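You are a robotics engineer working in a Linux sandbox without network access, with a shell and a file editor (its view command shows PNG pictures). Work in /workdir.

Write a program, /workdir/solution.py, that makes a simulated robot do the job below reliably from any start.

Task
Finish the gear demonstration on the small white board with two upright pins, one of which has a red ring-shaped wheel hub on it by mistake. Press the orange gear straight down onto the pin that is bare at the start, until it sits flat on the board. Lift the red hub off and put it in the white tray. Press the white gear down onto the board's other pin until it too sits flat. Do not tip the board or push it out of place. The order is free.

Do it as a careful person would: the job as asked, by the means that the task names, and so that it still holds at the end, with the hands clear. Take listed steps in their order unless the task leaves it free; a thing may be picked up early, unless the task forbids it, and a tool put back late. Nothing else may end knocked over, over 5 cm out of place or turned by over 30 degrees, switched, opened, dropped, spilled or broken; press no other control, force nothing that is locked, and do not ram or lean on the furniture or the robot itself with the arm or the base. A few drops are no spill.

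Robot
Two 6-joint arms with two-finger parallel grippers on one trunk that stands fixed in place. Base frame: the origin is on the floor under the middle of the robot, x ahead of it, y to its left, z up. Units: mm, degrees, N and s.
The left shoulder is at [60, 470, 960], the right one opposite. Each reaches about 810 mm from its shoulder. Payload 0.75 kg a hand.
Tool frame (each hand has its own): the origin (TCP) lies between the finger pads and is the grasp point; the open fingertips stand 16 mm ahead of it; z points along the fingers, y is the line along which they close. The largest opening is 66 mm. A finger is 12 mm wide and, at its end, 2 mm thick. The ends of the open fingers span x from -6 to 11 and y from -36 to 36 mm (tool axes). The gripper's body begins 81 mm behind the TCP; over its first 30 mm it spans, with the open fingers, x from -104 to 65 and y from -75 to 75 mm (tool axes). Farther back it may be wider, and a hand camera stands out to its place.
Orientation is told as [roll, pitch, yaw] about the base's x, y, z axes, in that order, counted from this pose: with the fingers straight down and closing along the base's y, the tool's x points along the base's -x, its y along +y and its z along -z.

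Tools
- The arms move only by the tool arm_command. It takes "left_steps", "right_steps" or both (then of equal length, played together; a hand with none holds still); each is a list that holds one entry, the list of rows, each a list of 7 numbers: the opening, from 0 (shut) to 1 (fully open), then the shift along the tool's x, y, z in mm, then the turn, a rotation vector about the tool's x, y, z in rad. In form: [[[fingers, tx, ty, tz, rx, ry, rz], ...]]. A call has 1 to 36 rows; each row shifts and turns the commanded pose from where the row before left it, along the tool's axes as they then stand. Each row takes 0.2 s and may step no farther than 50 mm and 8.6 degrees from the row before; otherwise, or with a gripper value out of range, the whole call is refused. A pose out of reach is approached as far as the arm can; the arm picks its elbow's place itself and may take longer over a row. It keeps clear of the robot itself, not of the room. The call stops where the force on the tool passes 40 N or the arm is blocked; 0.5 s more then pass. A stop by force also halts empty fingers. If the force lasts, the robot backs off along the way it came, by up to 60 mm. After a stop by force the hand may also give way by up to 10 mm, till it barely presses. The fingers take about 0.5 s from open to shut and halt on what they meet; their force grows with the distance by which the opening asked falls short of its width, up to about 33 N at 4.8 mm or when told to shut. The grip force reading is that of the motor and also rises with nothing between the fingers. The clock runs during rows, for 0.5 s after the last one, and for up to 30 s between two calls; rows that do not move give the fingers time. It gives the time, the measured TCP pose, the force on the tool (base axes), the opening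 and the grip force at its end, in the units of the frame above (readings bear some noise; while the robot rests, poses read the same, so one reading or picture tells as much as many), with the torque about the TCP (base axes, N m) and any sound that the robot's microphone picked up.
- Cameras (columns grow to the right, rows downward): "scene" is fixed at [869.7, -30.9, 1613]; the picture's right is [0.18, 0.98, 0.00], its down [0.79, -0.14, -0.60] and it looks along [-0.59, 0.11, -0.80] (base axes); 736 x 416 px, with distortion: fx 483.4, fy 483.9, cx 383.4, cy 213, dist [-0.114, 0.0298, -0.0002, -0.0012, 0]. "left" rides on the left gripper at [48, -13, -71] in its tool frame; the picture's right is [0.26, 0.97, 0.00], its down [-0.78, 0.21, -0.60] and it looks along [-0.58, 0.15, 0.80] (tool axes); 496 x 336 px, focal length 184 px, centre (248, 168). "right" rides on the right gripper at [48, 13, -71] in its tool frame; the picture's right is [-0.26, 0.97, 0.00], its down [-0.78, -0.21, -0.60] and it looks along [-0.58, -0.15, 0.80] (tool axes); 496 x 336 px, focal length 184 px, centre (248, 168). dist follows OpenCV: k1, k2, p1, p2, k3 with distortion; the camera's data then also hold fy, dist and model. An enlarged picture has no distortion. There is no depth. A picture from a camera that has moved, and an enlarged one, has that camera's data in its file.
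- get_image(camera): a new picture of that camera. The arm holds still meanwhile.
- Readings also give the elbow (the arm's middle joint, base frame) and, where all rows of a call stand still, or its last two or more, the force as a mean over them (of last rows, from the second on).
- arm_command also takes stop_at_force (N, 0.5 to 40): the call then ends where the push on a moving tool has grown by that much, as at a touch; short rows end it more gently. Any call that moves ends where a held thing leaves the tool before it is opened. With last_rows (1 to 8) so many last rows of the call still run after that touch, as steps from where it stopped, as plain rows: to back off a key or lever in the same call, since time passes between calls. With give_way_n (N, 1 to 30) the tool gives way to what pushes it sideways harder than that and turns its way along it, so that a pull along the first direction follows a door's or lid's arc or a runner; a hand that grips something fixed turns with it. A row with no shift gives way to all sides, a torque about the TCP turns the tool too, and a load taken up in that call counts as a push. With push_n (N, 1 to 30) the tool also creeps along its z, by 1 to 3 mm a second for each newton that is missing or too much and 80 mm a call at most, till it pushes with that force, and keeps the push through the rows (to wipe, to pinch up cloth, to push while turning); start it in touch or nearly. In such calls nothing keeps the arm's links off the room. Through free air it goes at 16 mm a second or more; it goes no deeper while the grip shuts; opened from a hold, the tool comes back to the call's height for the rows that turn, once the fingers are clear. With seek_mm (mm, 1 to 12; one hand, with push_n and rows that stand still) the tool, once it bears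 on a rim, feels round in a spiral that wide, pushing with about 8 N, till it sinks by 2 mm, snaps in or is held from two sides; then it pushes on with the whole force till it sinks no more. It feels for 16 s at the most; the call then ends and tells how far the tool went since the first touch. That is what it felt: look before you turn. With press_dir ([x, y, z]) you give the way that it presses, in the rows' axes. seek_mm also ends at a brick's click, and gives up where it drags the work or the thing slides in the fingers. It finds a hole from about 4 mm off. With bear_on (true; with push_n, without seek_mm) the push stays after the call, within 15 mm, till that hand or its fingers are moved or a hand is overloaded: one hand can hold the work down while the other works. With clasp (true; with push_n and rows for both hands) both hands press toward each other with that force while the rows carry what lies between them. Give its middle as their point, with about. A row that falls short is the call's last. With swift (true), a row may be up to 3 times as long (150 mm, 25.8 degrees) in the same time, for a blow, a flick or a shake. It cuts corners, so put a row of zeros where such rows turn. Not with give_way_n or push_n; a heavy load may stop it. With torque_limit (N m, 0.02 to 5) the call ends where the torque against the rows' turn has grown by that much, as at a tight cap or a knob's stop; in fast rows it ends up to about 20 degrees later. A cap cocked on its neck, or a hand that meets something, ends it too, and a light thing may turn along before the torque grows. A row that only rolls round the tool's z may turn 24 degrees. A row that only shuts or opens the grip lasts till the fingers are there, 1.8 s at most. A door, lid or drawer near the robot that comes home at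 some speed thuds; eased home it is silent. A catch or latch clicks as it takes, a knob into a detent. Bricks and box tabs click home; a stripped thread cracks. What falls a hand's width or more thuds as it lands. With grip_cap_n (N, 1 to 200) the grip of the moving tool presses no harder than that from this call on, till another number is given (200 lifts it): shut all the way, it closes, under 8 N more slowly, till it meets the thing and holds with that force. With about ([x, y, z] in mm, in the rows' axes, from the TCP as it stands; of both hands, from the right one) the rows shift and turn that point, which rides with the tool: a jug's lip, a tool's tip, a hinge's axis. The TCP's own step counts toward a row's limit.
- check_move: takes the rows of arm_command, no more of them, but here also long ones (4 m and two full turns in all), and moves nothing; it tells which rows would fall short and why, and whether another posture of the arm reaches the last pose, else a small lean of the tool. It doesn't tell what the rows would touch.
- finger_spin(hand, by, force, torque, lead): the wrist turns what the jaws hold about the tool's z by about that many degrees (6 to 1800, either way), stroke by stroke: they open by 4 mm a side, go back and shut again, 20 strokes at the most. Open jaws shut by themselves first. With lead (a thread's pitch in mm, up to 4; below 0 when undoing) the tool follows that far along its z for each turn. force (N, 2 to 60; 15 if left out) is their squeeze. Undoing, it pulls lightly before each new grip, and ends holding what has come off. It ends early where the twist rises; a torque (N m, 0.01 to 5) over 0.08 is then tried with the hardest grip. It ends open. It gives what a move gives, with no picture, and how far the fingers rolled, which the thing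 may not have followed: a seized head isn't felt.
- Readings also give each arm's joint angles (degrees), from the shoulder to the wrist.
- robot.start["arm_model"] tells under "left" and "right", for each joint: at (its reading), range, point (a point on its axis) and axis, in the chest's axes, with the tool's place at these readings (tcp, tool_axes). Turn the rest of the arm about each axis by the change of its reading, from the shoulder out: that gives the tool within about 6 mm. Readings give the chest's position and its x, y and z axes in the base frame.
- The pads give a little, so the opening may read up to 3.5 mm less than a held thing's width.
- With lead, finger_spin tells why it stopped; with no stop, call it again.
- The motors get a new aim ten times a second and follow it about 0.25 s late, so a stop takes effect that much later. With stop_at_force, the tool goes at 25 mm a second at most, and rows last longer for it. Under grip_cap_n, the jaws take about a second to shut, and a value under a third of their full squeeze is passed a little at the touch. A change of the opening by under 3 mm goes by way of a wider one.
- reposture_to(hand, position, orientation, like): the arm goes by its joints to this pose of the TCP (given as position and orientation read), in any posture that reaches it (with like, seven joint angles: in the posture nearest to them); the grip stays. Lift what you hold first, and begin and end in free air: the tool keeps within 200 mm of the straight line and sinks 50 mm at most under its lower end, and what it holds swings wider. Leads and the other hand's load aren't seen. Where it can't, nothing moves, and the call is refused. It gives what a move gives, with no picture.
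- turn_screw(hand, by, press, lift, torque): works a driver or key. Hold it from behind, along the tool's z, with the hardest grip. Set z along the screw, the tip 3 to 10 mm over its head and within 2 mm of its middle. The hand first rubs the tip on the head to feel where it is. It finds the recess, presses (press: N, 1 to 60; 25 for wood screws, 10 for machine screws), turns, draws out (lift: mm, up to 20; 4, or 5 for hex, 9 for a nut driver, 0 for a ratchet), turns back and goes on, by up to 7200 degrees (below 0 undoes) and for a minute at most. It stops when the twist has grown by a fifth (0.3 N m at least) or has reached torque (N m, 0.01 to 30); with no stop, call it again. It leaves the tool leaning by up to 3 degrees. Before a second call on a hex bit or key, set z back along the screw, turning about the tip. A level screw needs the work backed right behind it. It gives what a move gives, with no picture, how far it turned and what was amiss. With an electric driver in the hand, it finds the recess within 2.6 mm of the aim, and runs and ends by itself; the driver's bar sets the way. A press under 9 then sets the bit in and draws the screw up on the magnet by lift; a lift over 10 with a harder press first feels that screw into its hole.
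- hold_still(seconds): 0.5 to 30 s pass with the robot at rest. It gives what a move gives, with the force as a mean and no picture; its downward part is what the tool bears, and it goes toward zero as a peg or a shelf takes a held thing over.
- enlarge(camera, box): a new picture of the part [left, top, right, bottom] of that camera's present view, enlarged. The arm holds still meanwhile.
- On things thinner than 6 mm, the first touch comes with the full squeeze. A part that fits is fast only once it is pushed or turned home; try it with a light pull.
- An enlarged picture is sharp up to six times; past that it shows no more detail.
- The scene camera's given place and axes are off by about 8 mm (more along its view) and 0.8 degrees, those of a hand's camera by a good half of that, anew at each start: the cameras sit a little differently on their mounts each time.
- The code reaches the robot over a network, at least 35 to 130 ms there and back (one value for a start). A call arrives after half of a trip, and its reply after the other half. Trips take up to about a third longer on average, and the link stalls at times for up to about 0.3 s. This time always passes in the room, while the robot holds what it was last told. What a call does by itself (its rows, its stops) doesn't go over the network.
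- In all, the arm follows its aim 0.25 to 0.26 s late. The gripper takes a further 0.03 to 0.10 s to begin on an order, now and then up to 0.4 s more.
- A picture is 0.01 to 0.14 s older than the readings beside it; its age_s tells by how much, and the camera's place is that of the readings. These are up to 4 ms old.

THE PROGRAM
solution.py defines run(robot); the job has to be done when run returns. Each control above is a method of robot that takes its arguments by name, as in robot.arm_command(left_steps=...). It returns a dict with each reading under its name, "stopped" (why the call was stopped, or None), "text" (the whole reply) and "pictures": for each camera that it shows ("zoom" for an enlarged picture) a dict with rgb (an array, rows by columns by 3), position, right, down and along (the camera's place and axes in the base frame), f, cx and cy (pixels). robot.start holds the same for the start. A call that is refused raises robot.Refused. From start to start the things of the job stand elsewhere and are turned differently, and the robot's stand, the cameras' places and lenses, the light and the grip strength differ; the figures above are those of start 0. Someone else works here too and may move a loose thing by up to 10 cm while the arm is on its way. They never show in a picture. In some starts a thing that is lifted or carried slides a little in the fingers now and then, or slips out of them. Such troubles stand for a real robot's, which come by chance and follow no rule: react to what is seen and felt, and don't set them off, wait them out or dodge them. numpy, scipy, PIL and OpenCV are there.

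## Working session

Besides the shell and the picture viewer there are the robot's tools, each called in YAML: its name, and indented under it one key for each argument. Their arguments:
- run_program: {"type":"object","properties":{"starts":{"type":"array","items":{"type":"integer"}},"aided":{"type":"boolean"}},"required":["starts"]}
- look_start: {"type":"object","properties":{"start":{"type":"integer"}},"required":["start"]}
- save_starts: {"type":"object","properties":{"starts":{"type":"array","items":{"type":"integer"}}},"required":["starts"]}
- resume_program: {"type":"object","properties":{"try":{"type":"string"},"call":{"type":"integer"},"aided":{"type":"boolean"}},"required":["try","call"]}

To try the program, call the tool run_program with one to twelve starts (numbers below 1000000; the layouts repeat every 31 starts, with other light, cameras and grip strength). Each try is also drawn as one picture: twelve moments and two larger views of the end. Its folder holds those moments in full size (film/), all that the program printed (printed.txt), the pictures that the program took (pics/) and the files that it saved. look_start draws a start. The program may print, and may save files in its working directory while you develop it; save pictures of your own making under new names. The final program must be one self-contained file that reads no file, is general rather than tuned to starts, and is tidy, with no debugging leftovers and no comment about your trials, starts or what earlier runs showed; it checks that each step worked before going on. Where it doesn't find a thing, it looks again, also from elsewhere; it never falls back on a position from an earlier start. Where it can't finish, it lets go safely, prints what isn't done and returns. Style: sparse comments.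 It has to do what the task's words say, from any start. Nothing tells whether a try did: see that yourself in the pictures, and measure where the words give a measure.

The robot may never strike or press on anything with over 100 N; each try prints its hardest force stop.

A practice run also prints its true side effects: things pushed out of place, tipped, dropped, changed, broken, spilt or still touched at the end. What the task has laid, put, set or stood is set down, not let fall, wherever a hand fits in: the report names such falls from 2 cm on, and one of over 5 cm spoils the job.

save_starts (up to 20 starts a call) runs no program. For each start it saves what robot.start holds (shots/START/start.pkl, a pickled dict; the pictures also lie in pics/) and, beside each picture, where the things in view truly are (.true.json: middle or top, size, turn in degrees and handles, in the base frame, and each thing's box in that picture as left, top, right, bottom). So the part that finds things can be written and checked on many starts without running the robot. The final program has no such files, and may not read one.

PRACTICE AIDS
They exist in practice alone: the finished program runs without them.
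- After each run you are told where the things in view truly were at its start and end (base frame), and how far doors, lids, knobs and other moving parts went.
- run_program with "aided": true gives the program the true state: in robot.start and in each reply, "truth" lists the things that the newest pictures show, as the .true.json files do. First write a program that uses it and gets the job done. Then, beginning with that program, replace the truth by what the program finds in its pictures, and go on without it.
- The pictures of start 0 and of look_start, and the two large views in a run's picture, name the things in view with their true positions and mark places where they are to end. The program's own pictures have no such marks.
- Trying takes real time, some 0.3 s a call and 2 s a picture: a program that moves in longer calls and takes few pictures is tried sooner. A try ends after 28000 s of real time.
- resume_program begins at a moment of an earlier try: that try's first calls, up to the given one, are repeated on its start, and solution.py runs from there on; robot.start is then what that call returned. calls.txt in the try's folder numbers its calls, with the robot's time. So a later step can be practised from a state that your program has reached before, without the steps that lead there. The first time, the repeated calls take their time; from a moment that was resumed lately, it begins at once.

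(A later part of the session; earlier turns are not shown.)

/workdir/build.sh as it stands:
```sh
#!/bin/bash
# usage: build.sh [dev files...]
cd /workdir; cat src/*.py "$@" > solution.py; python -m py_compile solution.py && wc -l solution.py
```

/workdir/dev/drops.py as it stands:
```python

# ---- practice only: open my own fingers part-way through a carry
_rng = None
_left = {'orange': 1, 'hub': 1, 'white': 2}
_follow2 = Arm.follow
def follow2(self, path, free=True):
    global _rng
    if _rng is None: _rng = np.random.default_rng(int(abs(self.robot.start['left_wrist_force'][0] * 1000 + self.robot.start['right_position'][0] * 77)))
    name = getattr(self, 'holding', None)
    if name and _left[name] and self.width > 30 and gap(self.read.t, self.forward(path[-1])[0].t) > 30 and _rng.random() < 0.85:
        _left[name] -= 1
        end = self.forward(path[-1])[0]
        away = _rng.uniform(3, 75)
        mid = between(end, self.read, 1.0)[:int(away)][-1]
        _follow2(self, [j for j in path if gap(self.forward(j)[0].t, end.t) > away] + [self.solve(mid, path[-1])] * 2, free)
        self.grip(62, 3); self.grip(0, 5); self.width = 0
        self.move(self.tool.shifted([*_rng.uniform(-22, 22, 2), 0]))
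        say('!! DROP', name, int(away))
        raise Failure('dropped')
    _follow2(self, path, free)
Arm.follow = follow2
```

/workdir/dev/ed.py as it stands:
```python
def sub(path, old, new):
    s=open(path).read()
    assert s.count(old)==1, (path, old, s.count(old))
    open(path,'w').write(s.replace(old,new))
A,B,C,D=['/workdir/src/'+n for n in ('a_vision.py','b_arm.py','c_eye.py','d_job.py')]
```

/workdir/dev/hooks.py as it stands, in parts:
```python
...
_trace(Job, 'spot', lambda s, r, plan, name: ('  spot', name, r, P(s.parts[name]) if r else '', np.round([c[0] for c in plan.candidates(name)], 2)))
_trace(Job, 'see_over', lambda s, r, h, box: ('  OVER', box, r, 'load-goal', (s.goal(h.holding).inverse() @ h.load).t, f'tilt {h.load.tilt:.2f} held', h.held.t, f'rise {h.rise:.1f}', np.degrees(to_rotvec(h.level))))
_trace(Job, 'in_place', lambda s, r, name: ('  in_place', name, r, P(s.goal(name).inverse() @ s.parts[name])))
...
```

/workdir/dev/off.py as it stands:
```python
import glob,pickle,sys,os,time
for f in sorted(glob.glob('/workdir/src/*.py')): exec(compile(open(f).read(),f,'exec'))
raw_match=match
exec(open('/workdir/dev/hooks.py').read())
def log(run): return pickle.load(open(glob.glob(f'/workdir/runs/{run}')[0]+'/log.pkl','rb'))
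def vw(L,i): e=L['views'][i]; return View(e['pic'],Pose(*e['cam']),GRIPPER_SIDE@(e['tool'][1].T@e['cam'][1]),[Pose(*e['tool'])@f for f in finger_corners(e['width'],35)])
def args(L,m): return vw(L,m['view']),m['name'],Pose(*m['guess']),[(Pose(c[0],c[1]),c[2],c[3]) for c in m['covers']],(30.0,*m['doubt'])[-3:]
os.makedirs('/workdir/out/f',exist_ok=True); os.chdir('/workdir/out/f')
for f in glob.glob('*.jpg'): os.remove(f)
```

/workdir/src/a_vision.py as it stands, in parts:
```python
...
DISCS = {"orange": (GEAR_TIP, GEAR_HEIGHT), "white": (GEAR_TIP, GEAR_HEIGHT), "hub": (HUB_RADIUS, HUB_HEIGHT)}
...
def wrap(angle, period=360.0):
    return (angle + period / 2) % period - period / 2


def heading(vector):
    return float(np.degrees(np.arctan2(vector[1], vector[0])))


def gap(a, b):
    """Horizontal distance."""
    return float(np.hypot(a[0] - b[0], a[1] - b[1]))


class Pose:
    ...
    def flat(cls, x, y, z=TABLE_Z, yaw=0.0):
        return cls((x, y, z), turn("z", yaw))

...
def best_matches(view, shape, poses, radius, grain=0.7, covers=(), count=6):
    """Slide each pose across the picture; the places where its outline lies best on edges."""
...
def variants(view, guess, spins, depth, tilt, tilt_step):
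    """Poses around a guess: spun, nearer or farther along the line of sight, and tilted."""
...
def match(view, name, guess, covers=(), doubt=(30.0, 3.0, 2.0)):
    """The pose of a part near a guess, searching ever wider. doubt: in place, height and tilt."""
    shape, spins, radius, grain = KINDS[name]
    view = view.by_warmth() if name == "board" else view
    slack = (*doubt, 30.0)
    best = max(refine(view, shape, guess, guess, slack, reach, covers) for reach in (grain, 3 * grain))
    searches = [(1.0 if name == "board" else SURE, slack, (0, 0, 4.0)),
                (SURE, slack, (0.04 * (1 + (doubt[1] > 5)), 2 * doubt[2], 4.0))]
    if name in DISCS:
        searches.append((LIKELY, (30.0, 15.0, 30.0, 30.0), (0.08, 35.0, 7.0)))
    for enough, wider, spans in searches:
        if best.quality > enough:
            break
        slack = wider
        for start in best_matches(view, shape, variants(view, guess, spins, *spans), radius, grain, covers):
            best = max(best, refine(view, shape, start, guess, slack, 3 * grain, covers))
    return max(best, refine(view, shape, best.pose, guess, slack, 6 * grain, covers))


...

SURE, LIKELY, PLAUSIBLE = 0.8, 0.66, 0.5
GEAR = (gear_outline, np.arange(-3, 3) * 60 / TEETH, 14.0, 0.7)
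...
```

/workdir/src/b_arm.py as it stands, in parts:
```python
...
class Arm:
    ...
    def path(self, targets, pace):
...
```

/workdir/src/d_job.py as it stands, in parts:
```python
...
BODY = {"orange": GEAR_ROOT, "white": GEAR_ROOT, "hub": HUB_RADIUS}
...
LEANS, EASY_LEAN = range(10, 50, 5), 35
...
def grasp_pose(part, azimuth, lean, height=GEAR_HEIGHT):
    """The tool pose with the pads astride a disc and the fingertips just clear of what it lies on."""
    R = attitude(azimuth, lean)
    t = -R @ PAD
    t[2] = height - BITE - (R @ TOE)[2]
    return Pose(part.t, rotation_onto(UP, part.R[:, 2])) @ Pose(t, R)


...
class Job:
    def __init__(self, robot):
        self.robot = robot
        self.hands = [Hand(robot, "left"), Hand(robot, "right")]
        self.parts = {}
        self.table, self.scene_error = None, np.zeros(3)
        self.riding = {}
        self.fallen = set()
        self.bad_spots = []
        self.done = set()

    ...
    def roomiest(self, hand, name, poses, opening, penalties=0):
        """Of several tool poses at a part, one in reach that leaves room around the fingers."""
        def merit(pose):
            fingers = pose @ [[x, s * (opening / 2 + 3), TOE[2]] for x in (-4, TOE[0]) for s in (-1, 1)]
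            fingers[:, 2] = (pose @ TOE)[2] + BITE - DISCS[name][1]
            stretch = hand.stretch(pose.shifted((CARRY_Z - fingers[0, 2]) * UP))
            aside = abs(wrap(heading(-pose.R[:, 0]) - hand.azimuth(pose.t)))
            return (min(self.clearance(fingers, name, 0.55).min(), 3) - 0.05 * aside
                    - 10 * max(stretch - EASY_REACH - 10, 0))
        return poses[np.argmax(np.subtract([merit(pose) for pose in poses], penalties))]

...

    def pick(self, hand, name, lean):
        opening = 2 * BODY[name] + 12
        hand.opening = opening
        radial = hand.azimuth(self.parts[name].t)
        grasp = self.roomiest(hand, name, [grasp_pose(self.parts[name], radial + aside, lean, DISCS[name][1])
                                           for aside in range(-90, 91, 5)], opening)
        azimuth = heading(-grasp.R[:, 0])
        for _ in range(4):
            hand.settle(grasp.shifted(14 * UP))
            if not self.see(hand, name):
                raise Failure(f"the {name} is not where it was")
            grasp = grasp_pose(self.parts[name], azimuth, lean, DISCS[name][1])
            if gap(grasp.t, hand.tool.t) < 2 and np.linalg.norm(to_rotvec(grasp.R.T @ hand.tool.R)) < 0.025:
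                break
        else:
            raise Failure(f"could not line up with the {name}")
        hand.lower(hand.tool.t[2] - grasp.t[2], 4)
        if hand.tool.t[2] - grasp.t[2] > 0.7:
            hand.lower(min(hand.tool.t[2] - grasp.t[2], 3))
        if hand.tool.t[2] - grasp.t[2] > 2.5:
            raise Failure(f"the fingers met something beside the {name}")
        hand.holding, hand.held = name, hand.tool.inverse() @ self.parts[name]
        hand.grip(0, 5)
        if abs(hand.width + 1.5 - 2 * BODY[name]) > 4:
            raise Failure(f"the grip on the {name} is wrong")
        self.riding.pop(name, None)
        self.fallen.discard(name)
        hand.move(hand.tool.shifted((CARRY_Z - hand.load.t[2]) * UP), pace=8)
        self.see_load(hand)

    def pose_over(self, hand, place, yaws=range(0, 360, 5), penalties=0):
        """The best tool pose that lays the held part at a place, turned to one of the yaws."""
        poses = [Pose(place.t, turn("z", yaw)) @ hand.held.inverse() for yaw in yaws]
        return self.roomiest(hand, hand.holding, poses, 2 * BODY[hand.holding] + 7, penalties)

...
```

```bash
cd /workdir && python - <<'E'
exec(open('/workdir/dev/ed.py').read())
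sub(A,'''    searches = [(1.0 if name == "board" else SURE, slack, (0, 0, 4.0)),
                (SURE, slack, (0.04 * (1 + (doubt[1] > 5)), 2 * doubt[2], 4.0))]
    if name in DISCS:
        searches.append((LIKELY, (30.0, 15.0, 30.0, 30.0), (0.08, 35.0, 7.0)))
    for enough, wider, spans in searches:
        if best.quality > enough:
            break
        slack = wider
        for start in best_matches(view, shape, variants(view, guess, spins, *spans), radius, grain, covers):
''','''    searches = [(1.0 if name == "board" else SURE, slack, grain, (0, 0, 4.0)),
                (SURE, slack, grain, (0.04 * (1 + (doubt[1] > 5)), 2 * doubt[2], 4.0))]
    if name in DISCS:
        searches.append((LIKELY, (30.0, 15.0, 30.0, 30.0), WIDE[0], WIDE[1]))
    for enough, wider, pace, spans in searches:
        if best.quality > enough:
            break
        slack = wider
        for start in best_matches(view, shape, variants(view, guess, spins, *spans), radius, pace, covers):
''')
sub(A,'SURE, LIKELY','WIDE = [1.4, (0.08, 36.0, 9.0)]\nSURE, LIKELY')
E
cat > dev/t_wide.py <<'E'
exec(open('/workdir/dev/off.py').read())
rng=np.random.default_rng(0); C=[]
for run in sorted(glob.glob('/workdir/runs/02[023]_*')):
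    if not os.path.exists(run+'/log.pkl'): continue
    G=log(os.path.basename(run)); last=None
    for m in G['matches']:
        p=Pose(*m['fit'])
        if m['name'] in('orange','white') and m['q']>0.8 and p.tilt>10 and (last is None or gap(last,p.t)>8):
            last=p.t; C.append((G,m))
print(len(C))
W=eval(sys.argv[1]); WIDE[:]=W; o=[]
for G,m in C:
    A=list(args(G,m)); p=Pose(*m['fit'])
    A[2]=Pose.flat(*(p.t[:2]+rng.uniform(-4,4,2)),p.t[2]-rng.choice([0,7,10]),0); A[4]=(30,3,2)
    t=time.process_time(); f=raw_match(*A); o.append(f"{f.quality:.2f}{'' if np.linalg.norm(f.pose.t-p.t)<1.5 else 'X'}/{time.process_time()-t:.0f}")
print(W,' '.join(o))
E
(python dev/t_wide.py "[1.4,(0.08,36.,9.)]" & python dev/t_wide.py "[1.0,(0.08,36.,9.)]"; wait)
```

```text
15
[1.4, (0.08, 36.0, 9.0)] 0.91/8 0.87/0 0.99/2 0.99/0 0.96/0 0.96/0 0.80/2 0.97/0 0.95/2 0.90/0 0.87/2 0.99/11 0.96/11 0.95/10 0.91/0
15
[1.0, (0.08, 36.0, 9.0)] 0.91/14 0.87/0 0.99/2 0.99/0 0.96/0 0.96/0 0.80/2 0.97/0 0.95/2 0.90/0 0.87/2 0.99/14 0.96/16 0.95/14 0.91/0
```

```bash
cd /workdir && (python dev/t_wide.py "[1.4,(0.07,36.,9.)]" & python dev/t_wide.py "[1.4,(0.07,36.,12.)]"; wait)
```

```text
15
[1.4, (0.07, 36.0, 12.0)] 0.91/6 0.87/0 0.99/2 0.99/0 0.96/1 0.96/0 0.80/2 0.97/0 0.95/2 0.90/0 0.87/2 0.99/4 0.96/4 0.95/5 0.91/0
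15
[1.4, (0.07, 36.0, 9.0)] 0.91/8 0.87/0 0.99/2 0.99/0 0.96/0 0.96/0 0.80/2 0.97/0 0.95/2 0.90/0 0.87/2 0.99/7 0.96/7 0.95/6 0.91/0
```

```bash
cd /workdir && python - <<'E'
exec(open('/workdir/dev/ed.py').read())
sub(A,'WIDE[0], WIDE[1]','2 * grain, (0.07, 36.0, 12.0)')
sub(A,'WIDE = [1.4, (0.08, 36.0, 9.0)]\n','')
sub(D,'''        """Of several tool poses at a part, one in reach that leaves room around the fingers."""''','''        """Which of several tool poses at a part is in reach and leaves most room around the fingers."""''')
sub(D,'''        return poses[np.argmax(np.subtract([merit(pose) for pose in poses], penalties))]''','''        return np.argmax(np.subtract([merit(pose) for pose in poses], penalties))''')
sub(D,'''        return self.roomiest(hand, hand.holding, poses, 2 * BODY[hand.holding] + 7, penalties)''','''        return poses[self.roomiest(hand, hand.holding, poses, 2 * BODY[hand.holding] + 7, penalties)]''')
sub(D,'''    def pick(self, hand, name, lean):
        opening = 2 * BODY[name] + 12
        hand.opening = opening
        radial = hand.azimuth(self.parts[name].t)
        grasp = self.roomiest(hand, name, [grasp_pose(self.parts[name], radial + aside, lean, DISCS[name][1])
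                                           for aside in range(-90, 91, 5)], opening)
        azimuth = heading(-grasp.R[:, 0])
        for _ in range(4):''','''    def choose_grasp(self, hand, name, least_lean):
        """The azimuth and lean for taking a part, away from those that have just failed."""
        part = self.parts[name]
        options = [(hand.azimuth(part.t) + aside, lean) for aside in range(-90, 91, 5)
                   for lean in range(least_lean, min(least_lean + 20, max(LEANS)) + 1, 10)]
        penalties = [0.4 * lean + sum(3 * (abs(wrap(azimuth - other)) < 20) for other in self.failed_azimuths)
                     for azimuth, lean in options]
        poses = [grasp_pose(part, *option, DISCS[name][1]) for option in options]
        return options[self.roomiest(hand, name, poses, hand.opening, penalties)]

    def pick(self, hand, name, least_lean):
        hand.opening = 2 * BODY[name] + 12
        azimuth, lean = self.choose_grasp(hand, name, least_lean)
        self.failed_azimuths.append(azimuth)
        grasp = grasp_pose(self.parts[name], azimuth, lean, DISCS[name][1])
        for _ in range(4):''')
sub(D,'''        self.fallen.discard(name)
''','''        self.fallen.discard(name)
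        self.failed_azimuths.clear()
''')
sub(D,'''        self.bad_spots = []
''','''        self.bad_spots, self.failed_azimuths = [], []
''')
E
grep -n "def grasp_pose" -A8 src/d_job.py; awk '$1>=71 && $1<=106' runs/023_start122/trace.txt | cut -c1-170 | head
```

```text
20:def grasp_pose(part, azimuth, lean, height=GEAR_HEIGHT):
21-    """The tool pose with the pads astride a disc and the fingertips just clear of what it lies on."""
22-    R = attitude(azimuth, lean)
23-    t = -R @ PAD
24-    t[2] = height - BITE - (R @ TOE)[2]
25-    return Pose(part.t, rotation_onto(UP, part.R[:, 2])) @ Pose(t, R)
26-
27-
28-def at_height(pose, z):
  71.4      l n2 tool [479.4  86.5 976.3] cmd-read [-3.3 -2.6 34.9] F [ 18.3 -17.1   0.3] w 66.0 move err [ 1.11  2.32 -1.28] [0.  0.3 0.1]
  71.4   #8 orange q 0.99 s 0.11 [486.23  76.65 906.8 ] yaw 1.6 tilt 16.29 d [-1.8  1.4  6.8] 31.9s
  71.4 PICK left orange 15
 104.8      l n13 tool [483.1  70.6 938. ] cmd-read [ 1.4 -4.  13.8] F [-10.   13.3  -0.6] w 61.5 settle err [-2.62 -0.28 -3.29] [0.2 0.1 0.3]
 104.8   #9 orange q 0.94 s 0.09 [487.22  77.64 908.23] yaw 2.2 tilt 16.50 d [1.  1.  1.4] 0.1s
 104.8 !! FAIL in pick a place is out of reach
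 104.8 LET_GO left
```

```bash
cd /workdir && ./build.sh dev/hooks.py dev/drops.py
```

```text
1433 solution.py
```

run_program:
  starts: [122,125,126,127,128,129]
  aided: true

```text
start 122: the program ran to its end; ended at 261 s after 165 calls; force stops 0; side effects: none; picture: runs/024_start122/film.png
truly, at the start (base frame, mm): bored gear middle [469.0, 0.0, 904.0], turned -29.0 degrees; first gear pin top [495.0, 120.0, 908.0], turned -90.0 degrees; wheel hub middle [553.0, 116.0, 913.0], turned 0.0 degrees; white sorting tray top [515.0, -120.0, 903.0], turned 0.0 degrees; bored gear middle [533.0, 208.0, 904.0], turned -69.0 degrees; second gear pin top [553.0, 120.0, 908.0], turned -90.0 degrees; white printer bed carriage middle [673.0, -675.0, 1021.0], slid to -0.0 (shut -50.0, open 30.0); white printer build plate middle [673.0, -675.0, 1057.0], turned -90.0 degrees; gear board middle [525.0, 120.0, 913.0], turned 0.0 degrees; white printer gantry middle [658.0, -675.0, 1232.0], slid to -0.0 (shut -100.0, open 10.0); white printer print head middle [655.0, -675.0, 1249.0], slid to 0.0 (shut -90.0, open 90.0); white printer print button middle [555.0, -945.0, 939.0], slid to -0.0 (shut 0.0, open 3.0); second island drawer middle [436.0, 301.0, 784.0], slid to 0.0 (shut 0.0, open 312.0); glue stick middle [590.0, 400.0, 948.0], turned 0.0 degrees; sorting tray middle [515.0, -120.0, 911.0], turned 0.0 degrees
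truly, at the end (base frame, mm): bored gear middle [492.0, 114.0, 912.0], turned -4.0 degrees; first gear pin top [493.0, 114.0, 908.0], turned -91.0 degrees; wheel hub middle [513.0, -119.0, 908.0], turned -23.0 degrees; white sorting tray top [515.0, -120.0, 903.0], turned 0.0 degrees; bored gear middle [552.0, 113.0, 912.0], turned -69.0 degrees; second gear pin top [551.0, 114.0, 908.0], turned -91.0 degrees; glue stick middle [590.0, 400.0, 948.0], turned 0.0 degrees; second island drawer middle [436.0, 301.0, 784.0], slid to 0.0 (shut 0.0, open 312.0); third island drawer middle [436.0, -283.0, 784.0], slid to 0.0 (shut 0.0, open 312.0); white printer model dial middle [615.0, -525.0, 940.0], turned to -0.0 degrees (shut 0.0, open 60.0); sorting tray middle [515.0, -120.0, 911.0], turned 0.0 degrees; gear board middle [523.0, 114.0, 913.0], turned -1.0 degrees; hex driver middle [690.0, 420.0, 910.0], turned 80.0 degrees
truly, parts that move: white printer bed carriage slides from -50 (shut) to 30 (open) mm: -0 at the start, -0 to -0 on the way, -0 at the end; white printer gantry slides from -100 (shut) to 10 (open) mm: -0 at the start, -0 to -0 on the way, -0 at the end; white printer print head slides from -90 (shut) to 90 (open) mm: 0 at the start, 0 to 0 on the way, 0 at the end; white printer print button slides from 0 (shut) to 3 (open) mm: -0 at the start, -0 to -0 on the way, -0 at the end; second island drawer slides from 0 (shut) to 312 (open) mm: 0 at the start, 0 to 0 on the way, 0 at the end; third island drawer slides from 0 (shut) to 312 (open) mm: 0 at the start, 0 to 0 on the way, 0 at the end; wheel hub rib slides from 0 (shut) to 2 (open) mm: -0 at the start, -0 to -0 on the way, -0 at the end; white printer model dial turns from 0 (shut) to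 60 (open) degrees: -0 at the start, -0 to -0 on the way, -0 at the end
Done: both gears sit on their pins, the hub is in the tray.

start 125: the program ran to its end; ended at 335 s after 204 calls; force stops 0; side effects: none; picture: runs/024_start125/film.png
truly, at the start (base frame, mm): bored gear middle [379.0, -4.0, 904.0], turned -139.0 degrees; first gear pin top [485.0, 70.0, 908.0], turned -90.0 degrees; wheel hub middle [543.0, 66.0, 913.0], turned 0.0 degrees; white sorting tray top [505.0, -170.0, 903.0], turned 0.0 degrees; bored gear middle [457.0, 235.0, 904.0], turned -24.0 degrees; second gear pin top [543.0, 70.0, 908.0], turned -90.0 degrees; gear board middle [515.0, 70.0, 913.0], turned 0.0 degrees; sorting tray middle [505.0, -170.0, 911.0], turned 0.0 degrees; second island drawer middle [436.0, 251.0, 784.0], slid to 0.0 (shut 0.0, open 312.0); glue stick middle [590.0, 350.0, 948.0], turned 0.0 degrees; third island drawer middle [436.0, -333.0, 784.0], slid to 0.0 (shut 0.0, open 312.0); printed cube middle [685.0, 20.0, 914.0], turned 25.0 degrees; second pull-out board middle [478.0, 251.0, 681.0], slid to 0.0 (shut 0.0, open 300.0); hex driver middle [690.0, 370.0, 910.0], turned 80.0 degrees
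truly, at the end (base frame, mm): bored gear middle [485.0, 64.0, 912.0], turned -162.0 degrees; first gear pin top [484.0, 64.0, 908.0], turned -91.0 degrees; wheel hub middle [505.0, -173.0, 908.0], turned -22.0 degrees; white sorting tray top [505.0, -170.0, 903.0], turned 0.0 degrees; bored gear middle [542.0, 62.0, 912.0], turned 43.0 degrees; second gear pin top [542.0, 63.0, 908.0], turned -91.0 degrees; glue stick middle [590.0, 350.0, 948.0], turned 0.0 degrees; third island drawer middle [436.0, -333.0, 784.0], slid to 0.0 (shut 0.0, open 312.0); sorting tray middle [505.0, -170.0, 911.0], turned 0.0 degrees; hex driver middle [690.0, 370.0, 910.0], turned 80.0 degrees; gear board middle [514.0, 64.0, 913.0], turned -1.0 degrees
truly, parts that move: second island drawer slides from 0 (shut) to 312 (open) mm: 0 at the start, 0 to 0 on the way, 0 at the end; third island drawer slides from 0 (shut) to 312 (open) mm: 0 at the start, 0 to 0 on the way, 0 at the end; second pull-out board slides from 0 (shut) to 300 (open) mm: 0 at the start, 0 to 0 on the way, 0 at the end; white printer model dial turns from 0 (shut) to 60 (open) degrees: -0 at the start, -0 to -0 on the way, -0 at the end; third pull-out board slides from 0 (shut) to 300 (open) mm: 0 at the start, 0 to 0 on the way, 0 at the end; wheel hub rib slides from 0 (shut) to 2 (open) mm: -0 at the start, -0 to -0 on the way, -0 at the end
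Done: both gears sit on their pins, the hub is in the tray.

start 126: the program ran to its end; ended at 219 s after 129 calls; force stops 0; side effects: none; picture: runs/024_start126/film.png
truly, at the start (base frame, mm): bored gear middle [433.0, -4.0, 904.0], turned -126.0 degrees; first gear pin top [465.0, 120.0, 908.0], turned -90.0 degrees; wheel hub middle [523.0, 116.0, 913.0], turned 0.0 degrees; white sorting tray top [485.0, -120.0, 903.0], turned 0.0 degrees; bored gear middle [381.0, 274.0, 904.0], turned -152.0 degrees; second gear pin top [523.0, 120.0, 908.0], turned -90.0 degrees; sorting tray middle [485.0, -120.0, 911.0], turned 0.0 degrees; gear board middle [495.0, 120.0, 913.0], turned 0.0 degrees; second island drawer middle [486.0, 301.0, 784.0], slid to 0.0 (shut 0.0, open 312.0); third island drawer middle [486.0, -283.0, 784.0], slid to 0.0 (shut 0.0, open 312.0); printed cube middle [665.0, 70.0, 914.0], turned 25.0 degrees; glue stick middle [640.0, 400.0, 948.0], turned 0.0 degrees
truly, at the end (base frame, mm): bored gear middle [463.0, 118.0, 912.0], turned -117.0 degrees; first gear pin top [463.0, 118.0, 908.0], turned -91.0 degrees; wheel hub middle [481.0, -119.0, 908.0], turned -29.0 degrees; white sorting tray top [485.0, -120.0, 903.0], turned 0.0 degrees; bored gear middle [520.0, 117.0, 912.0], turned -70.0 degrees; second gear pin top [521.0, 117.0, 908.0], turned -91.0 degrees; glue stick middle [640.0, 400.0, 948.0], turned 0.0 degrees; second island drawer middle [486.0, 301.0, 784.0], slid to 0.0 (shut 0.0, open 312.0); third island drawer middle [486.0, -283.0, 784.0], slid to 0.0 (shut 0.0, open 312.0); sorting tray middle [485.0, -120.0, 911.0], turned 0.0 degrees; gear board middle [493.0, 118.0, 913.0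], turned -1.0 degrees; white printer model dial middle [665.0, -525.0, 940.0], turned to -0.0 degrees (shut 0.0, open 60.0)
truly, parts that move: second island drawer slides from 0 (shut) to 312 (open) mm: 0 at the start, 0 to 0 on the way, 0 at the end; third island drawer slides from 0 (shut) to 312 (open) mm: 0 at the start, 0 to 0 on the way, 0 at the end; white printer model dial turns from 0 (shut) to 60 (open) degrees: -0 at the start, -0 to -0 on the way, -0 at the end; second pull-out board slides from 0 (shut) to 300 (open) mm: 0 at the start, 0 to 0 on the way, 0 at the end; wheel hub rib slides from 0 (shut) to 2 (open) mm: -0 at the start, -0 to -0 on the way, -0 at the end; third pull-out board slides from 0 (shut) to 300 (open) mm: 0 at the start, 0 to 0 on the way, 0 at the end
Done: both gears sit on their pins, the hub is in the tray.

start 127: the program ran to its end; ended at 238 s after 136 calls; force stops 0; side effects: none; picture: runs/024_start127/film.png
truly, at the start (base frame, mm): bored gear middle [351.0, 79.0, 904.0], turned -68.0 degrees; first gear pin top [450.0, 105.0, 908.0], turned -90.0 degrees; wheel hub middle [508.0, 101.0, 913.0], turned 0.0 degrees; white sorting tray top [470.0, -135.0, 903.0], turned 0.0 degrees; bored gear middle [481.0, 249.0, 904.0], turned 7.0 degrees; second gear pin top [508.0, 105.0, 908.0], turned -90.0 degrees; sorting tray middle [470.0, -135.0, 911.0], turned 0.0 degrees; gear board middle [480.0, 105.0, 913.0], turned 0.0 degrees; third island drawer middle [436.0, -233.0, 784.0], slid to 0.0 (shut 0.0, open 312.0); second island drawer middle [436.0, 351.0, 784.0], slid to 0.0 (shut 0.0, open 312.0); printed cube middle [650.0, 55.0, 914.0], turned 25.0 degrees; glue stick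 middle [590.0, 450.0, 948.0], turned 0.0 degrees
truly, at the end (base frame, mm): bored gear middle [449.0, 104.0, 912.0], turned -56.0 degrees; first gear pin top [449.0, 104.0, 908.0], turned -91.0 degrees; wheel hub middle [437.0, -105.0, 908.0], turned -26.0 degrees; white sorting tray top [470.0, -135.0, 903.0], turned 0.0 degrees; bored gear middle [507.0, 103.0, 912.0], turned 28.0 degrees; second gear pin top [507.0, 103.0, 908.0], turned -91.0 degrees; glue stick middle [590.0, 450.0, 948.0], turned 0.0 degrees; white printer model dial middle [615.0, -475.0, 940.0], turned to -0.0 degrees (shut 0.0, open 60.0); sorting tray middle [470.0, -135.0, 911.0], turned 0.0 degrees; third island drawer middle [436.0, -233.0, 784.0], slid to 0.0 (shut 0.0, open 312.0); gear board middle [479.0, 104.0, 913.0], turned -1.0 degrees; white printer bed carriage middle [673.0, -625.0, 1021.0], slid to -0.0 (shut -50.0, open 30.0); white printer build plate middle [673.0, -625.0, 1057.0], turned -90.0 degrees
truly, parts that move: third island drawer slides from 0 (shut) to 312 (open) mm: 0 at the start, 0 to 0 on the way, 0 at the end; second island drawer slides from 0 (shut) to 312 (open) mm: 0 at the start, 0 to 0 on the way, 0 at the end; second pull-out board slides from 0 (shut) to 300 (open) mm: 0 at the start, 0 to 0 on the way, 0 at the end; white printer bed carriage slides from -50 (shut) to 30 (open) mm: -0 at the start, -0 to -0 on the way, -0 at the end; wheel hub rib slides from 0 (shut) to 2 (open) mm: -0 at the start, -0 to -0 on the way, -0 at the end; third pull-out board slides from 0 (shut) to 300 (open) mm: 0 at the start, 0 to 0 on the way, 0 at the end; white printer model dial turns from 0 (shut) to 60 (open) degrees: -0 at the start, -0 to -0 on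 the way, -0 at the end
Done: both gears sit on their pins, the hub is in the tray.

start 128: the program ran to its end; ended at 227 s after 144 calls; force stops 0; side effects: wheel hub was let fall 3 cm into its place; picture: runs/024_start128/film.png
truly, at the start (base frame, mm): bored gear middle [504.0, 6.0, 904.0], turned 53.0 degrees; first gear pin top [531.0, 120.0, 908.0], turned -90.0 degrees; wheel hub middle [589.0, 116.0, 913.0], turned 0.0 degrees; white sorting tray top [551.0, -120.0, 903.0], turned 0.0 degrees; bored gear middle [453.0, 255.0, 904.0], turned -49.0 degrees; second gear pin top [589.0, 120.0, 908.0], turned -90.0 degrees; gear board middle [561.0, 120.0, 913.0], turned 0.0 degrees; second island drawer middle [486.0, 301.0, 784.0], slid to 0.0 (shut 0.0, open 312.0); glue stick middle [640.0, 400.0, 948.0], turned 0.0 degrees; white printer model dial middle [665.0, -525.0, 940.0], turned to -0.0 degrees (shut 0.0, open 60.0); white printer bed carriage middle [723.0, -675.0, 1021.0], slid to -0.0 (shut -50.0, open 30.0); fourth island drawer middle [486.0, -868.0, 784.0], slid to 0.0 (shut 0.0, open 312.0); white printer build plate middle [723.0, -675.0, 1057.0], turned -90.0 degrees; white printer gantry middle [708.0, -675.0, 1232.0], slid to -0.0 (shut -100.0, open 10.0); white printer print head middle [705.0, -675.0, 1249.0], slid to 0.0 (shut -90.0, open 90.0); hex driver middle [740.0, 420.0, 910.0], turned 80.0 degrees
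truly, at the end (base frame, mm): bored gear middle [529.0, 118.0, 912.0], turned 80.0 degrees; first gear pin top [529.0, 119.0, 908.0], turned -90.0 degrees; wheel hub middle [537.0, -113.0, 908.0], turned -25.0 degrees; white sorting tray top [551.0, -120.0, 903.0], turned 0.0 degrees; bored gear middle [587.0, 118.0, 912.0], turned -130.0 degrees; second gear pin top [587.0, 118.0, 908.0], turned -90.0 degrees; second island drawer middle [486.0, 301.0, 784.0], slid to 0.0 (shut 0.0, open 312.0); third island drawer middle [486.0, -283.0, 784.0], slid to 0.0 (shut 0.0, open 312.0); white printer model dial middle [665.0, -525.0, 940.0], turned to -0.0 degrees (shut 0.0, open 60.0); sorting tray middle [551.0, -120.0, 911.0], turned 0.0 degrees; gear board middle [559.0, 118.0, 913.0], turned 0.0 degrees
truly, parts that move: second island drawer slides from 0 (shut) to 312 (open) mm: 0 at the start, 0 to 0 on the way, 0 at the end; white printer model dial turns from 0 (shut) to 60 (open) degrees: -0 at the start, -0 to -0 on the way, -0 at the end; white printer bed carriage slides from -50 (shut) to 30 (open) mm: -0 at the start, -0 to -0 on the way, -0 at the end; fourth island drawer slides from 0 (shut) to 312 (open) mm: 0 at the start, 0 to 0 on the way, 0 at the end; white printer gantry slides from -100 (shut) to 10 (open) mm: -0 at the start, -0 to -0 on the way, -0 at the end; white printer print head slides from -90 (shut) to 90 (open) mm: 0 at the start, 0 to 0 on the way, 0 at the end; third island drawer slides from 0 (shut) to 312 (open) mm: 0 at the start, 0 to 0 on the way, 0 at the end; wheel hub rib slides from 0 (shut) to 2 (open) mm: -0 at the start, -0 to -0 on the way, -0 at the end
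Done: both gears sit on their pins, the hub is in the tray.

start 129: the program ran to its end; ended at 305 s after 183 calls; force stops 0; side effects: none; picture: runs/024_start129/film.png
truly, at the start (base frame, mm): bored gear middle [400.0, 120.0, 904.0], turned 13.0 degrees; first gear pin top [497.0, 170.0, 908.0], turned -90.0 degrees; wheel hub middle [555.0, 166.0, 913.0], turned 0.0 degrees; white sorting tray top [517.0, -70.0, 903.0], turned 0.0 degrees; bored gear middle [509.0, 311.0, 904.0], turned -86.0 degrees; second gear pin top [555.0, 170.0, 908.0], turned -90.0 degrees; sorting tray middle [517.0, -70.0, 911.0], turned 0.0 degrees; gear board middle [527.0, 170.0, 913.0], turned 0.0 degrees; third island drawer middle [436.0, -233.0, 784.0], slid to 0.0 (shut 0.0, open 312.0); second island drawer middle [436.0, 351.0, 784.0], slid to 0.0 (shut 0.0, open 312.0); glue stick middle [590.0, 450.0, 948.0], turned 0.0 degrees
truly, at the end (base frame, mm): bored gear middle [497.0, 168.0, 912.0], turned 4.0 degrees; first gear pin top [497.0, 168.0, 908.0], turned -91.0 degrees; wheel hub middle [513.0, -70.0, 908.0], turned -13.0 degrees; white sorting tray top [517.0, -70.0, 903.0], turned 0.0 degrees; bored gear middle [556.0, 167.0, 912.0], turned -69.0 degrees; second gear pin top [555.0, 167.0, 908.0], turned -91.0 degrees; glue stick middle [590.0, 450.0, 948.0], turned 0.0 degrees; white printer model dial middle [615.0, -475.0, 940.0], turned to -0.0 degrees (shut 0.0, open 60.0); gear board middle [527.0, 168.0, 913.0], turned -1.0 degrees; third island drawer middle [436.0, -233.0, 784.0], slid to 0.0 (shut 0.0, open 312.0); hex driver middle [690.0, 470.0, 910.0], turned 80.0 degrees; white printer bed carriage middle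 [673.0, -625.0, 1021.0], slid to -0.0 (shut -50.0, open 30.0); white printer build plate middle [673.0, -625.0, 1057.0], turned -90.0 degrees; white printer gantry middle [658.0, -625.0, 1232.0], slid to -0.0 (shut -100.0, open 10.0); sorting tray middle [517.0, -70.0, 911.0], turned 0.0 degrees
truly, parts that move: third island drawer slides from 0 (shut) to 312 (open) mm: 0 at the start, 0 to 0 on the way, 0 at the end; second island drawer slides from 0 (shut) to 312 (open) mm: 0 at the start, 0 to 0 on the way, 0 at the end; white printer bed carriage slides from -50 (shut) to 30 (open) mm: -0 at the start, -0 to -0 on the way, -0 at the end; white printer gantry slides from -100 (shut) to 10 (open) mm: -0 at the start, -0 to -0 on the way, -0 at the end; wheel hub rib slides from 0 (shut) to 2 (open) mm: -0 at the start, -0 to -0 on the way, -0 at the end; white printer model dial turns from 0 (shut) to 60 (open) degrees: -0 at the start, -0 to -0 on the way, -0 at the end
Done: both gears sit on their pins, the hub is in the tray.
```

```bash
cd /workdir && python dev/rep.py '024*' | grep -v '^   low' | cut -c1-900
```

```text
== 024_start122  260.6  pics 70
   (525,120,0,0)@0.0 [L orange 25] 35.8 !! DROP orange 45 35.8 !! FAIL in thread dropped 35.8 !! FAIL in mount dropped LET_GO@35.8 [L orange 10] PICK(520,115,0,0)@51.5 MOUNT@55.0:3looks RELE(521,115,0,0)@71.0 RELE(523,117,0,0)@71.9 RELE(523,117,1,0)@73.3 [L hub 20] 105.8 !! DROP hub 28 105.8 !! FAIL in set_down dropped LET_GO@105.8 [R hub 30] PICK@119.8:1looks [L white 25] 169.1 !! DROP white 60 169.1 !! FAIL in thread dropped 169.1 !! FAIL in mount dropped LET_GO@169.1 [L white 25] 196.4 !! DROP white 38 196.4 !! FAIL in thread dropped 196.4 !! FAIL in mount dropped LET_GO@196.4 [L white 25] PICK(522,114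,-1,0)@212.1 MOUN(523,114,-1,0)@248.7 MOUNT@216.0:8looks
== 024_start125  335.3  pics 104
   (515,70,0,0)@0.0 [L orange 15] 32.9 !! DROP orange 30 32.9 !! FAIL in thread dropped 32.9 !! FAIL in mount dropped LET_GO@32.9 spot@36.7orange [L orange 15] MOUNT@54.9:3looks RELE(515,69,0,0)@70.3 RELE(514,68,0,0)@71.1 [L hub 25] 97.9 !! DROP hub 46 97.9 !! FAIL in set_down dropped LET_GO@97.9 [R hub 15] 121.9 !! FAIL in pick the hub is not where it was LET_GO@121.9 spot@127.2hub [R hub 30] PICK@129.9:1looks [L white 30] 188.3 !! DROP white 54 188.3 !! FAIL in thread dropped 188.3 !! FAIL in mount dropped LET_GO@188.3 [L white 30] PICK(514,67,0,0)@205.4 215.5 !! DROP white 33 215.5 !! FAIL in thread dropped 215.5 !! FAIL in mount dropped LET_GO@215.5 [L white 30] MOUN(514,66,0,0)@254.9 MOUN(515,66,0,0)@271.3 MOUN(515,64,-1,0)@281.9 MOUN(514,64,-1,0)@323.5 MOUNT@232.3:19looks
== 024_start126  218.5  pics 48
   (495,120,0,0)@0.0 [L orange 20] MOUNT@30.3:3looks [L hub 15] PICK(494,119,-1,0)@59.3 PICK(494,118,-1,0)@61.1 69.9 !! DROP hub 38 69.9 !! FAIL in set_down dropped LET_GO@69.9 [R hub 25] PICK@92.3:1looks [L white 15] 143.5 !! DROP white 39 143.5 !! FAIL in thread dropped 143.5 !! FAIL in mount dropped LET_GO@143.5 [L white 15] 168.8 !! DROP white 46 168.8 !! FAIL in thread dropped 168.8 !! FAIL in mount dropped LET_GO@168.8 [L white 15] MOUNT@189.6:3looks RELE(493,118,-1,0)@208.4
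== 024_start127  237.6  pics 56
   (480,105,0,0)@0.0 [L orange 10] MOUNT@26.8:3looks [L hub 15] PICK(480,104,0,0)@56.8 [R hub 10] 100.4 !! DROP hub 58 100.4 !! FAIL in put_in_tray dropped LET_GO@100.4 spot@114.2white [L white 15] 138.2 !! DROP white 42 138.2 !! FAIL in thread dropped 138.2 !! FAIL in mount dropped LET_GO@138.2 [L white 15] MOUN(480,104,-1,0)@161.8 166.3 !! DROP white 56 166.3 !! FAIL in thread dropped 166.3 !! FAIL in mount dropped LET_GO@166.3 spot@172.8white [L white 15] MOUN(479,104,-1,0)@225.5 MOUNT@189.4:6looks
== 024_start128  226.6  pics 51
   (561,120,0,0)@0.0 [L orange 30] 31.9 !! DROP orange 72 31.9 !! FAIL in thread dropped 31.9 !! FAIL in mount dropped LET_GO@31.9 [L orange 20] MOUN(560,120,0,0)@66.5 MOUNT@46.8:5looks RELE(560,119,0,0)@68.5 [L hub 25] [R hub 25] 128.2 !! DROP hub 18 128.2 !! FAIL in put_in_tray dropped LET_GO@128.2 [L white 30] 163.1 !! DROP white 16 163.1 !! FAIL in thread dropped 163.1 !! FAIL in mount dropped LET_GO@163.1 spot@167.5white [L white 30] 192.2 !! DROP white 29 192.2 !! FAIL in thread dropped 192.2 !! FAIL in mount dropped LET_GO@192.2 [L white 30] MOUN(559,118,0,0)@214.6 MOUNT@205.7:2looks
== 024_start129  305.1  pics 76
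   (527,170,0,0)@0.0 [L orange 10] 34.0 !! DROP orange 36 34.0 !! FAIL in thread dropped 34.0 !! FAIL in mount dropped LET_GO@34.0 [L orange 10] MOUNT@52.1:9looks [L hub 15] PICK(527,169,0,0)@107.9 PICK(527,169,-1,0)@109.7 119.5 !! DROP hub 73 119.5 !! FAIL in set_down dropped LET_GO@119.5 [L hub 10] [R hub 25] PICK@156.5:1looks [L white 15] 210.6 !! DROP white 39 210.6 !! FAIL in thread dropped 210.6 !! FAIL in mount dropped LET_GO@210.6 spot@215.0white [L white 15] 244.8 !! DROP white 22 244.8 !! FAIL in thread dropped 244.8 !! FAIL in mount dropped LET_GO@244.8 [L white 15] PICK(527,168,-1,0)@265.6 MOUNT@269.4:5looks
```

```bash
cd /workdir && awk '$1>=228 && $1<=328' runs/024_start125/trace.txt | grep -v 'TRUE gear (4' | grep -v '#.* \(white\|orange\)' | cut -c1-175 | sed 's/  */ /g; s/cmd-read/c/; s/load-goal//' | awk 'NR<=95'
```

```text
 228.8 l n3 tool [527.6 104.7 929.8] c [ 0.5 -3.3 13. ] F [ 7.7 -4.6 5.6] w 61.9
 228.8 TRUE gear (528.0, 102.0, 912.0, -45.0, 0)
 230.7 l n5 tool [527.5 104.6 929.5] c [ 0.6 -3.2 13.3] F [-5.9 4.7 3.5] w 48.1
 230.7 TRUE gear (528.0, 100.0, 948.0, -45.0, 1)
 232.3 l n5 tool [527.5 103.2 964.8] c [ 0.1 -1.5 30.3] F [-15.8 10.2 -7.9] w 48.1 move err [ 0. -1.4 4. ] [ 0. -0.7 -0.2]
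 232.3 MOUNT left
 232.3 THREAD left 29.25414429264591
 232.3 TRUE gear (539.0, 65.0, 942.0, 22.0, 1)
 235.8 l n13 tool [534.7 66.3 959.9] c [ 2.4 -4.6 17.3] F [-20.1 17.8 -5.7] w 48.1 move err [-2.12 1.4 -0.29] [-0.4 0.4 0.1]
 235.8 #47 board q 0.87 s 0.32 [514.35 66.48 900.67] yaw -2.4 tilt 0.29 d [-0.6 0.3 0.7] 0.7s
 235.8 OVER board True  [-3.25 -2.36 29.81] tilt 0.44 held [ 5.89 0.5 21. ] rise 1.4 [ 0.72 0.33 -0.69]
 235.8 TRUE gear (542.0, 67.0, 935.0, 22.0, 0)
 239.8 l n10 tool [537.4 68.4 951.5] c [ 0.4 -3.6 12.8] F [-4.1 5.1 0.9] w 48.1 settle err [-0.83 -0.3 -1.66] [-0.2 0.2 0.1]
 239.8 #50 board q 0.95 s 0.26 [514.36 66.75 900.03] yaw -2.4 tilt 0.19 d [-0.6 0.4 0. ] 0.7s
 239.8 OVER board True  [-0.7 -0.11 22.11] tilt 0.50 held [ 5.95 0.48 20.9 ] rise 1.4 [ 0.88 0.31 -0.79]
 239.8 TRUE gear (541.0, 65.0, 930.0, 21.0, 0)
 243.6 l n10 tool [537.2 66.4 947.3] c [ 1.1 -1.7 15.6] F [ 9.4 -8.6 8.6] w 48.1 settle err [-0.99 -2.1 -3.07] [-0.1 -0. 0. ]
 243.6 #53 board q 0.89 s 0.19 [514.21 66.62 899.83] yaw -2.4 tilt 0.15 d [-0.7 0.3 -0.2] 0.8s
 243.6 OVER board True  [-0.75 -1.96 17.94] tilt 0.24 held [ 5.93 0.49 20.94] rise 1.6 [ 0.93 0.17 -0.81]
 243.6 TRUE gear (540.0, 64.0, 940.0, 22.0, 0)
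 245.9 l n3 tool [535.3 65.2 957.5] c [ 3. -2. 44.6] F [-0.8 2.4 -9.4] w 48.1 move err [-2. -1.38 5.32] [-0.1 -0.1 0.1]
 245.9 TRUE gear (543.0, 69.0, 933.0, 21.0, 1)
 248.6 l n10 tool [538.3 69.5 950.7] c [ 0.3 -4. 13.7] F [-0.6 -0.3 4.4] w 48.1 settle err [0.14 1.08 0.3 ] [ 0.3 0. -0.1]
 248.6 #56 board q 0.95 s 0.24 [514.21 66.58 900.23] yaw -2.4 tilt 0.03 d [-0.7 0.4 0.2] 0.7s
 248.6 OVER board True  [ 0.71 1.41 20.9 ] tilt 0.32 held [ 5.91 0.48 20.95] rise 1.3 [ 0.93 0.21 -0.81]
 248.6 TRUE gear (541.0, 67.0, 933.0, 22.0, 0)
 252.5 l n10 tool [537. 68.1 950.1] c [ 1. -3.4 14.3] F [ 6.3 -5.5 6.8] w 48.1 settle err [-1.08 -0.42 -0.24] [ 0.1 -0.1 0.1]
 252.5 #59 board q 0.85 s 0.24 [513.97 66.77 899.66] yaw -2.4 tilt 0.05 d [-0.7 0.3 -0.3] 0.7s
 252.5 OVER board True  [-0.68 -0.32 20.43] tilt 0.12 held [ 5.92 0.48 20.93] rise 1.7 [ 0.91 0.25 -0.8 ]
 252.5 TRUE gear (542.0, 66.0, 929.0, 22.0, 0)
 254.9 l n4 tool [537.3 67. 946.2] c [ 1.4 -2. 11.2] F [ 4.8 -4.5 6.3] w 48.1
 254.9 TRUE gear (539.0, 67.0, 941.0, 22.0, 0)
 254.9 TRUE gear board (514.0, 66.0, 913.0, 0.0, 0)
 256.1 l n3 tool [535. 68.2 958.2] c [ 3.2 -5.5 44.4] F [-3.3 2.5 -9.7] w 48.1 move err [-2.3 1.2 6.04] [-0.1 -0. 0. ]
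 256.1 TRUE gear (540.0, 68.0, 931.0, 21.0, 1)
 258.8 l n10 tool [535.4 69.1 948.6] c [ 2.2 -3.8 16.4] F [-9.7 9.2 -0.8] w 48.1 settle err [-1.87 -0.04 -1.79] [0.2 0.4 0.1]
 258.8 #62 board q 0.97 s 0.21 [513.93 65.74 900.25] yaw -2.7 tilt 0.01 d [-0.7 0.1 0.3] 0.6s
 258.8 OVER board True  [-2.42 1.75 18.58] tilt 0.48 held [ 5.91 0.48 20.95] rise 1.4 [ 0.9 0.26 -0.8 ]
 258.8 TRUE gear (541.0, 66.0, 940.0, 22.0, 0)
 260.9 l n3 tool [536.1 67. 957.2] c [ 1.5 -2. 44.9] F [ -3.2 2.8 -10.1] w 48.1 move err [ 0.49 -2.31 5.01] [-0.2 -0.2 -0. ]
 260.9 TRUE gear (542.0, 65.0, 936.0, 21.0, 0)
 263.5 l n10 tool [537.9 66.4 952.8] c [ 0.8 -2.3 13.8] F [-2.6 2.9 2.1] w 48.1 settle err [ 0.66 -1.56 2.45] [-0.4 -0.1 -0.1]
 263.5 #65 board q 1.00 s 0.26 [514.2 65.54 899.79] yaw -2.5 tilt 0.08 d [-0.6 0.3 -0.2] 0.7s
 263.5 OVER board True  [ 0.18 -0.99 23.26] tilt 0.32 held [ 5.89 0.48 20.97] rise 1.6 [ 0.87 0.33 -0.78]
 263.5 TRUE gear (543.0, 67.0, 934.0, 21.0, 0)
 267.4 l n10 tool [538.5 67.5 951.6] c [ 0. -2.9 14.2] F [ 6.4 -4.6 6.1] w 48.1 settle err [ 1.04 -0.38 1.23] [-0.1 -0.2 0.2]
 267.4 #68 board q 1.00 s 0.26 [514.09 65.67 900.3 ] yaw -2.6 tilt 0.03 d [-0.7 0.2 0.3] 0.7s
 267.4 OVER board True  [ 0.83 0.29 21.88] tilt 0.28 held [ 5.92 0.47 20.94] rise 1.3 [ 0.88 0.3 -0.78]
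 267.4 TRUE gear (541.0, 67.0, 935.0, 21.0, 0)
 271.3 l n10 tool [536.4 68.3 952. ] c [ 1.5 -3.7 13.3] F [ 5.6 -4.5 7. ] w 48.1 settle err [-1.04 0.43 1.65] [ 0. -0.2 -0.4]
 271.3 #71 board q 0.90 s 0.23 [514.11 65.59 899.95] yaw -2.7 tilt 0.07 d [-0.6 0.3 -0. ] 0.7s
 271.3 OVER board True  [-1.04 0.86 22.4 ] tilt 0.29 held [ 5.77 0.52 21.15] rise 1.4 [ 0.91 0.24 -0.8 ]
 271.3 TRUE gear (542.0, 65.0, 930.0, 21.0, 1)
 271.3 TRUE gear board (515.0, 66.0, 913.0, 0.0, 0)
 274.0 l n5 tool [537.2 65.6 947.3] c [ 1.2 -1.4 8.7] F [ 11.7 -10.3 12.6] w 48.1
 274.0 TRUE gear (542.0, 63.0, 939.0, 21.0, 1)
 275.2 l n3 tool [537.5 63.7 956.1] c [ 1.1 -2. 46.5] F [ -2.1 2.3 -10.4] w 48.1 move err [ 0.3 -1.9 3.88] [-0.3 -0.2 0. ]
 275.2 TRUE gear (543.0, 66.0, 934.0, 21.0, 1)
 277.8 l n10 tool [538.8 67.3 950.7] c [ 0.4 -3.8 14.2] F [ 5.8 -4.6 5.6] w 48.1 settle err [0.4 0.31 0.18] [ 0.2 -0. 0.1]
 277.8 TRUE gear (543.0, 66.0, 933.0, 21.0, 1)
 277.8 #74 board q 0.98 s 0.25 [514.77 65.02 900.01] yaw -2.7 tilt 0.07 d [-0.7 0.3 0. ] 0.7s
 277.8 OVER board True  [ 0.22 0.91 20.86] tilt 0.35 held [ 5.9 0.48 20.96] rise 1.3 [ 0.9 0.31 -0.8 ]
 277.8 TRUE gear (543.0, 64.0, 935.0, 21.0, 0)
 281.9 l n10 tool [538.5 65.5 951.5] c [ 1.1 -2.9 13.6] F [ 6.7 -4.5 6.9] w 48.1 settle err [-0.69 -0.97 1.17] [ 0. -0.2 -0. ]
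 281.9 #77 board q 1.00 s 0.24 [514.94 64.82 899.92] yaw -2.6 tilt 0.03 d [-0.7 0.3 -0.1] 0.6s
 281.9 OVER board True  [-0.19 -0.86 22.08] tilt 0.01 held [ 5.96 0.47 20.87] rise 1.4 [ 0.9 0.34 -0.8 ]
 281.9 TRUE gear (543.0, 63.0, 928.0, 21.0, 0)
 281.9 TRUE gear board (515.0, 64.0, 913.0, -1.0, 0)
 284.4 l n5 tool [538.3 64.6 945.5] c [ 2.1 -1.6 10.6] F [ 2.7 -2.1 6.3] w 48.1
 284.4 TRUE gear (541.0, 62.0, 941.0, 21.0, 0)
 285.6 l n3 tool [536.1 63.7 958.6] c [ 3.4 -3.1 44. ] F [-1.5 2.6 -9.3] w 48.1 move err [-2.2 -0.9 6.53] [-0.2 0. -0. ]
 285.6 LOCATE left board
 285.6 SEARCH left board
 285.6 TRUE gear (516.0, 65.0, 953.0, 17.0, 1)
 286.8 l n3 tool [511.5 66. 970.4] c [-0. -1.1 36.6] F [ 20.9 -18.3 2.3] w 48.1 move err [-0.47 -1.47 5.21] [-0.3 0. -0. ]
 286.8 #78 board q 0.94 s 0.22 [514.21 62.43 899.83] yaw -2.9 tilt 0.01 d [-0.7 -2.4 -0.2] 0.7s
 286.8 THREAD left 51.7740001320223
 286.8 TRUE gear (541.0, 64.0, 942.0, 44.0, 0)
 289.5 l n6 tool [535.7 63.8 958.8] c [ 4.2 -4.4 18.5] F [-19. 20.5 -5.5] w 48.1 move err [-1.56 1.51 -1.33] [-0. -0.2 0.1]
 289.5 #81 board q 0.99 s 0.41 [514.33 63.59 899.96] yaw -2.9 tilt 0.40 d [-0.6 0.1 -0. ] 0.6s
 289.5 OVER board True  [-1.05 0.12 29.01] tilt 0.23 held [ 5.93 0.47 20.97] rise 1.5 [ 0.79 0.72 -0.74]
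 289.5 TRUE gear (542.0, 65.0, 935.0, 44.0, 0)
 293.0 l n10 tool [536.9 64.6 951.7] c [ 1.1 -4. 11.6] F [ 4.8 -4.3 6.4] w 48.1 settle err [-0.1 0.87 -1.5 ] [0.1 0.2 0. ]
 293.0 #84 board q 0.96 s 0.38 [514.14 63.66 900.24] yaw -2.9 tilt 0.15 d [-0.6 0.1 0.2] 0.7s
 293.0 OVER board True  [ 0.05 0.94 22.06] tilt 0.32 held [ 5.91 0.48 21.02] rise 1.2 [ 0.89 0.82 -0.8 ]
 293.0 TRUE gear (541.0, 63.0, 931.0, 43.0, 1)
 296.9 l n10 tool [535.2 62.1 947. ] c [ 2.6 -2.2 14.6] F [-9.1 10. 1.7] w 48.1 settle err [-1.8 -1.39 -3.42] [ 0.2 0.6 -0. ]
 296.9 #87 board q 0.89 s 0.36 [514.21 63.39 899.92] yaw -2.9 tilt 0.15 d [-0.6 0.1 -0.1] 0.7s
 296.9 OVER board True  [-1.63 -1.43 17.81] tilt 0.56 held [ 5.94 0.47 20.96] rise 1.3 [ 0.79 0.72 -0.74]
 296.9 TRUE gear (541.0, 61.0, 940.0, 43.0, 0)
 299.1 l n3 tool [536.1 61.1 956.5] c [ 2. -2. 39.3] F [-0.9 2.4 -6.5] w 48.1 move err [ 0.29 -0.83 4.3 ] [ 0.1 -0.1 -0.3]
 299.1 TRUE gear (542.0, 65.0, 934.0, 43.0, 1)
 301.7 l n10 tool [537.1 64.4 951.2] c [ 1.9 -3.5 12.8] F [ 1.7 -0.9 5. ] w 48.1 settle err [-0.23 1.03 0.85] [ 0.3 -0.2 -0.1]
 301.7 #90 board q 1.00 s 0.38 [514.18 63.8 900.18] yaw -3.0 tilt 0.10 d [-0.6 0.2 0.2] 0.7s
 301.7 OVER board True  [-0.01 0.88 21.72] tilt 0.33 held [ 5.95 0.46 20.95] rise 1.1 [ 0.72 0.77 -0.7 ]
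```

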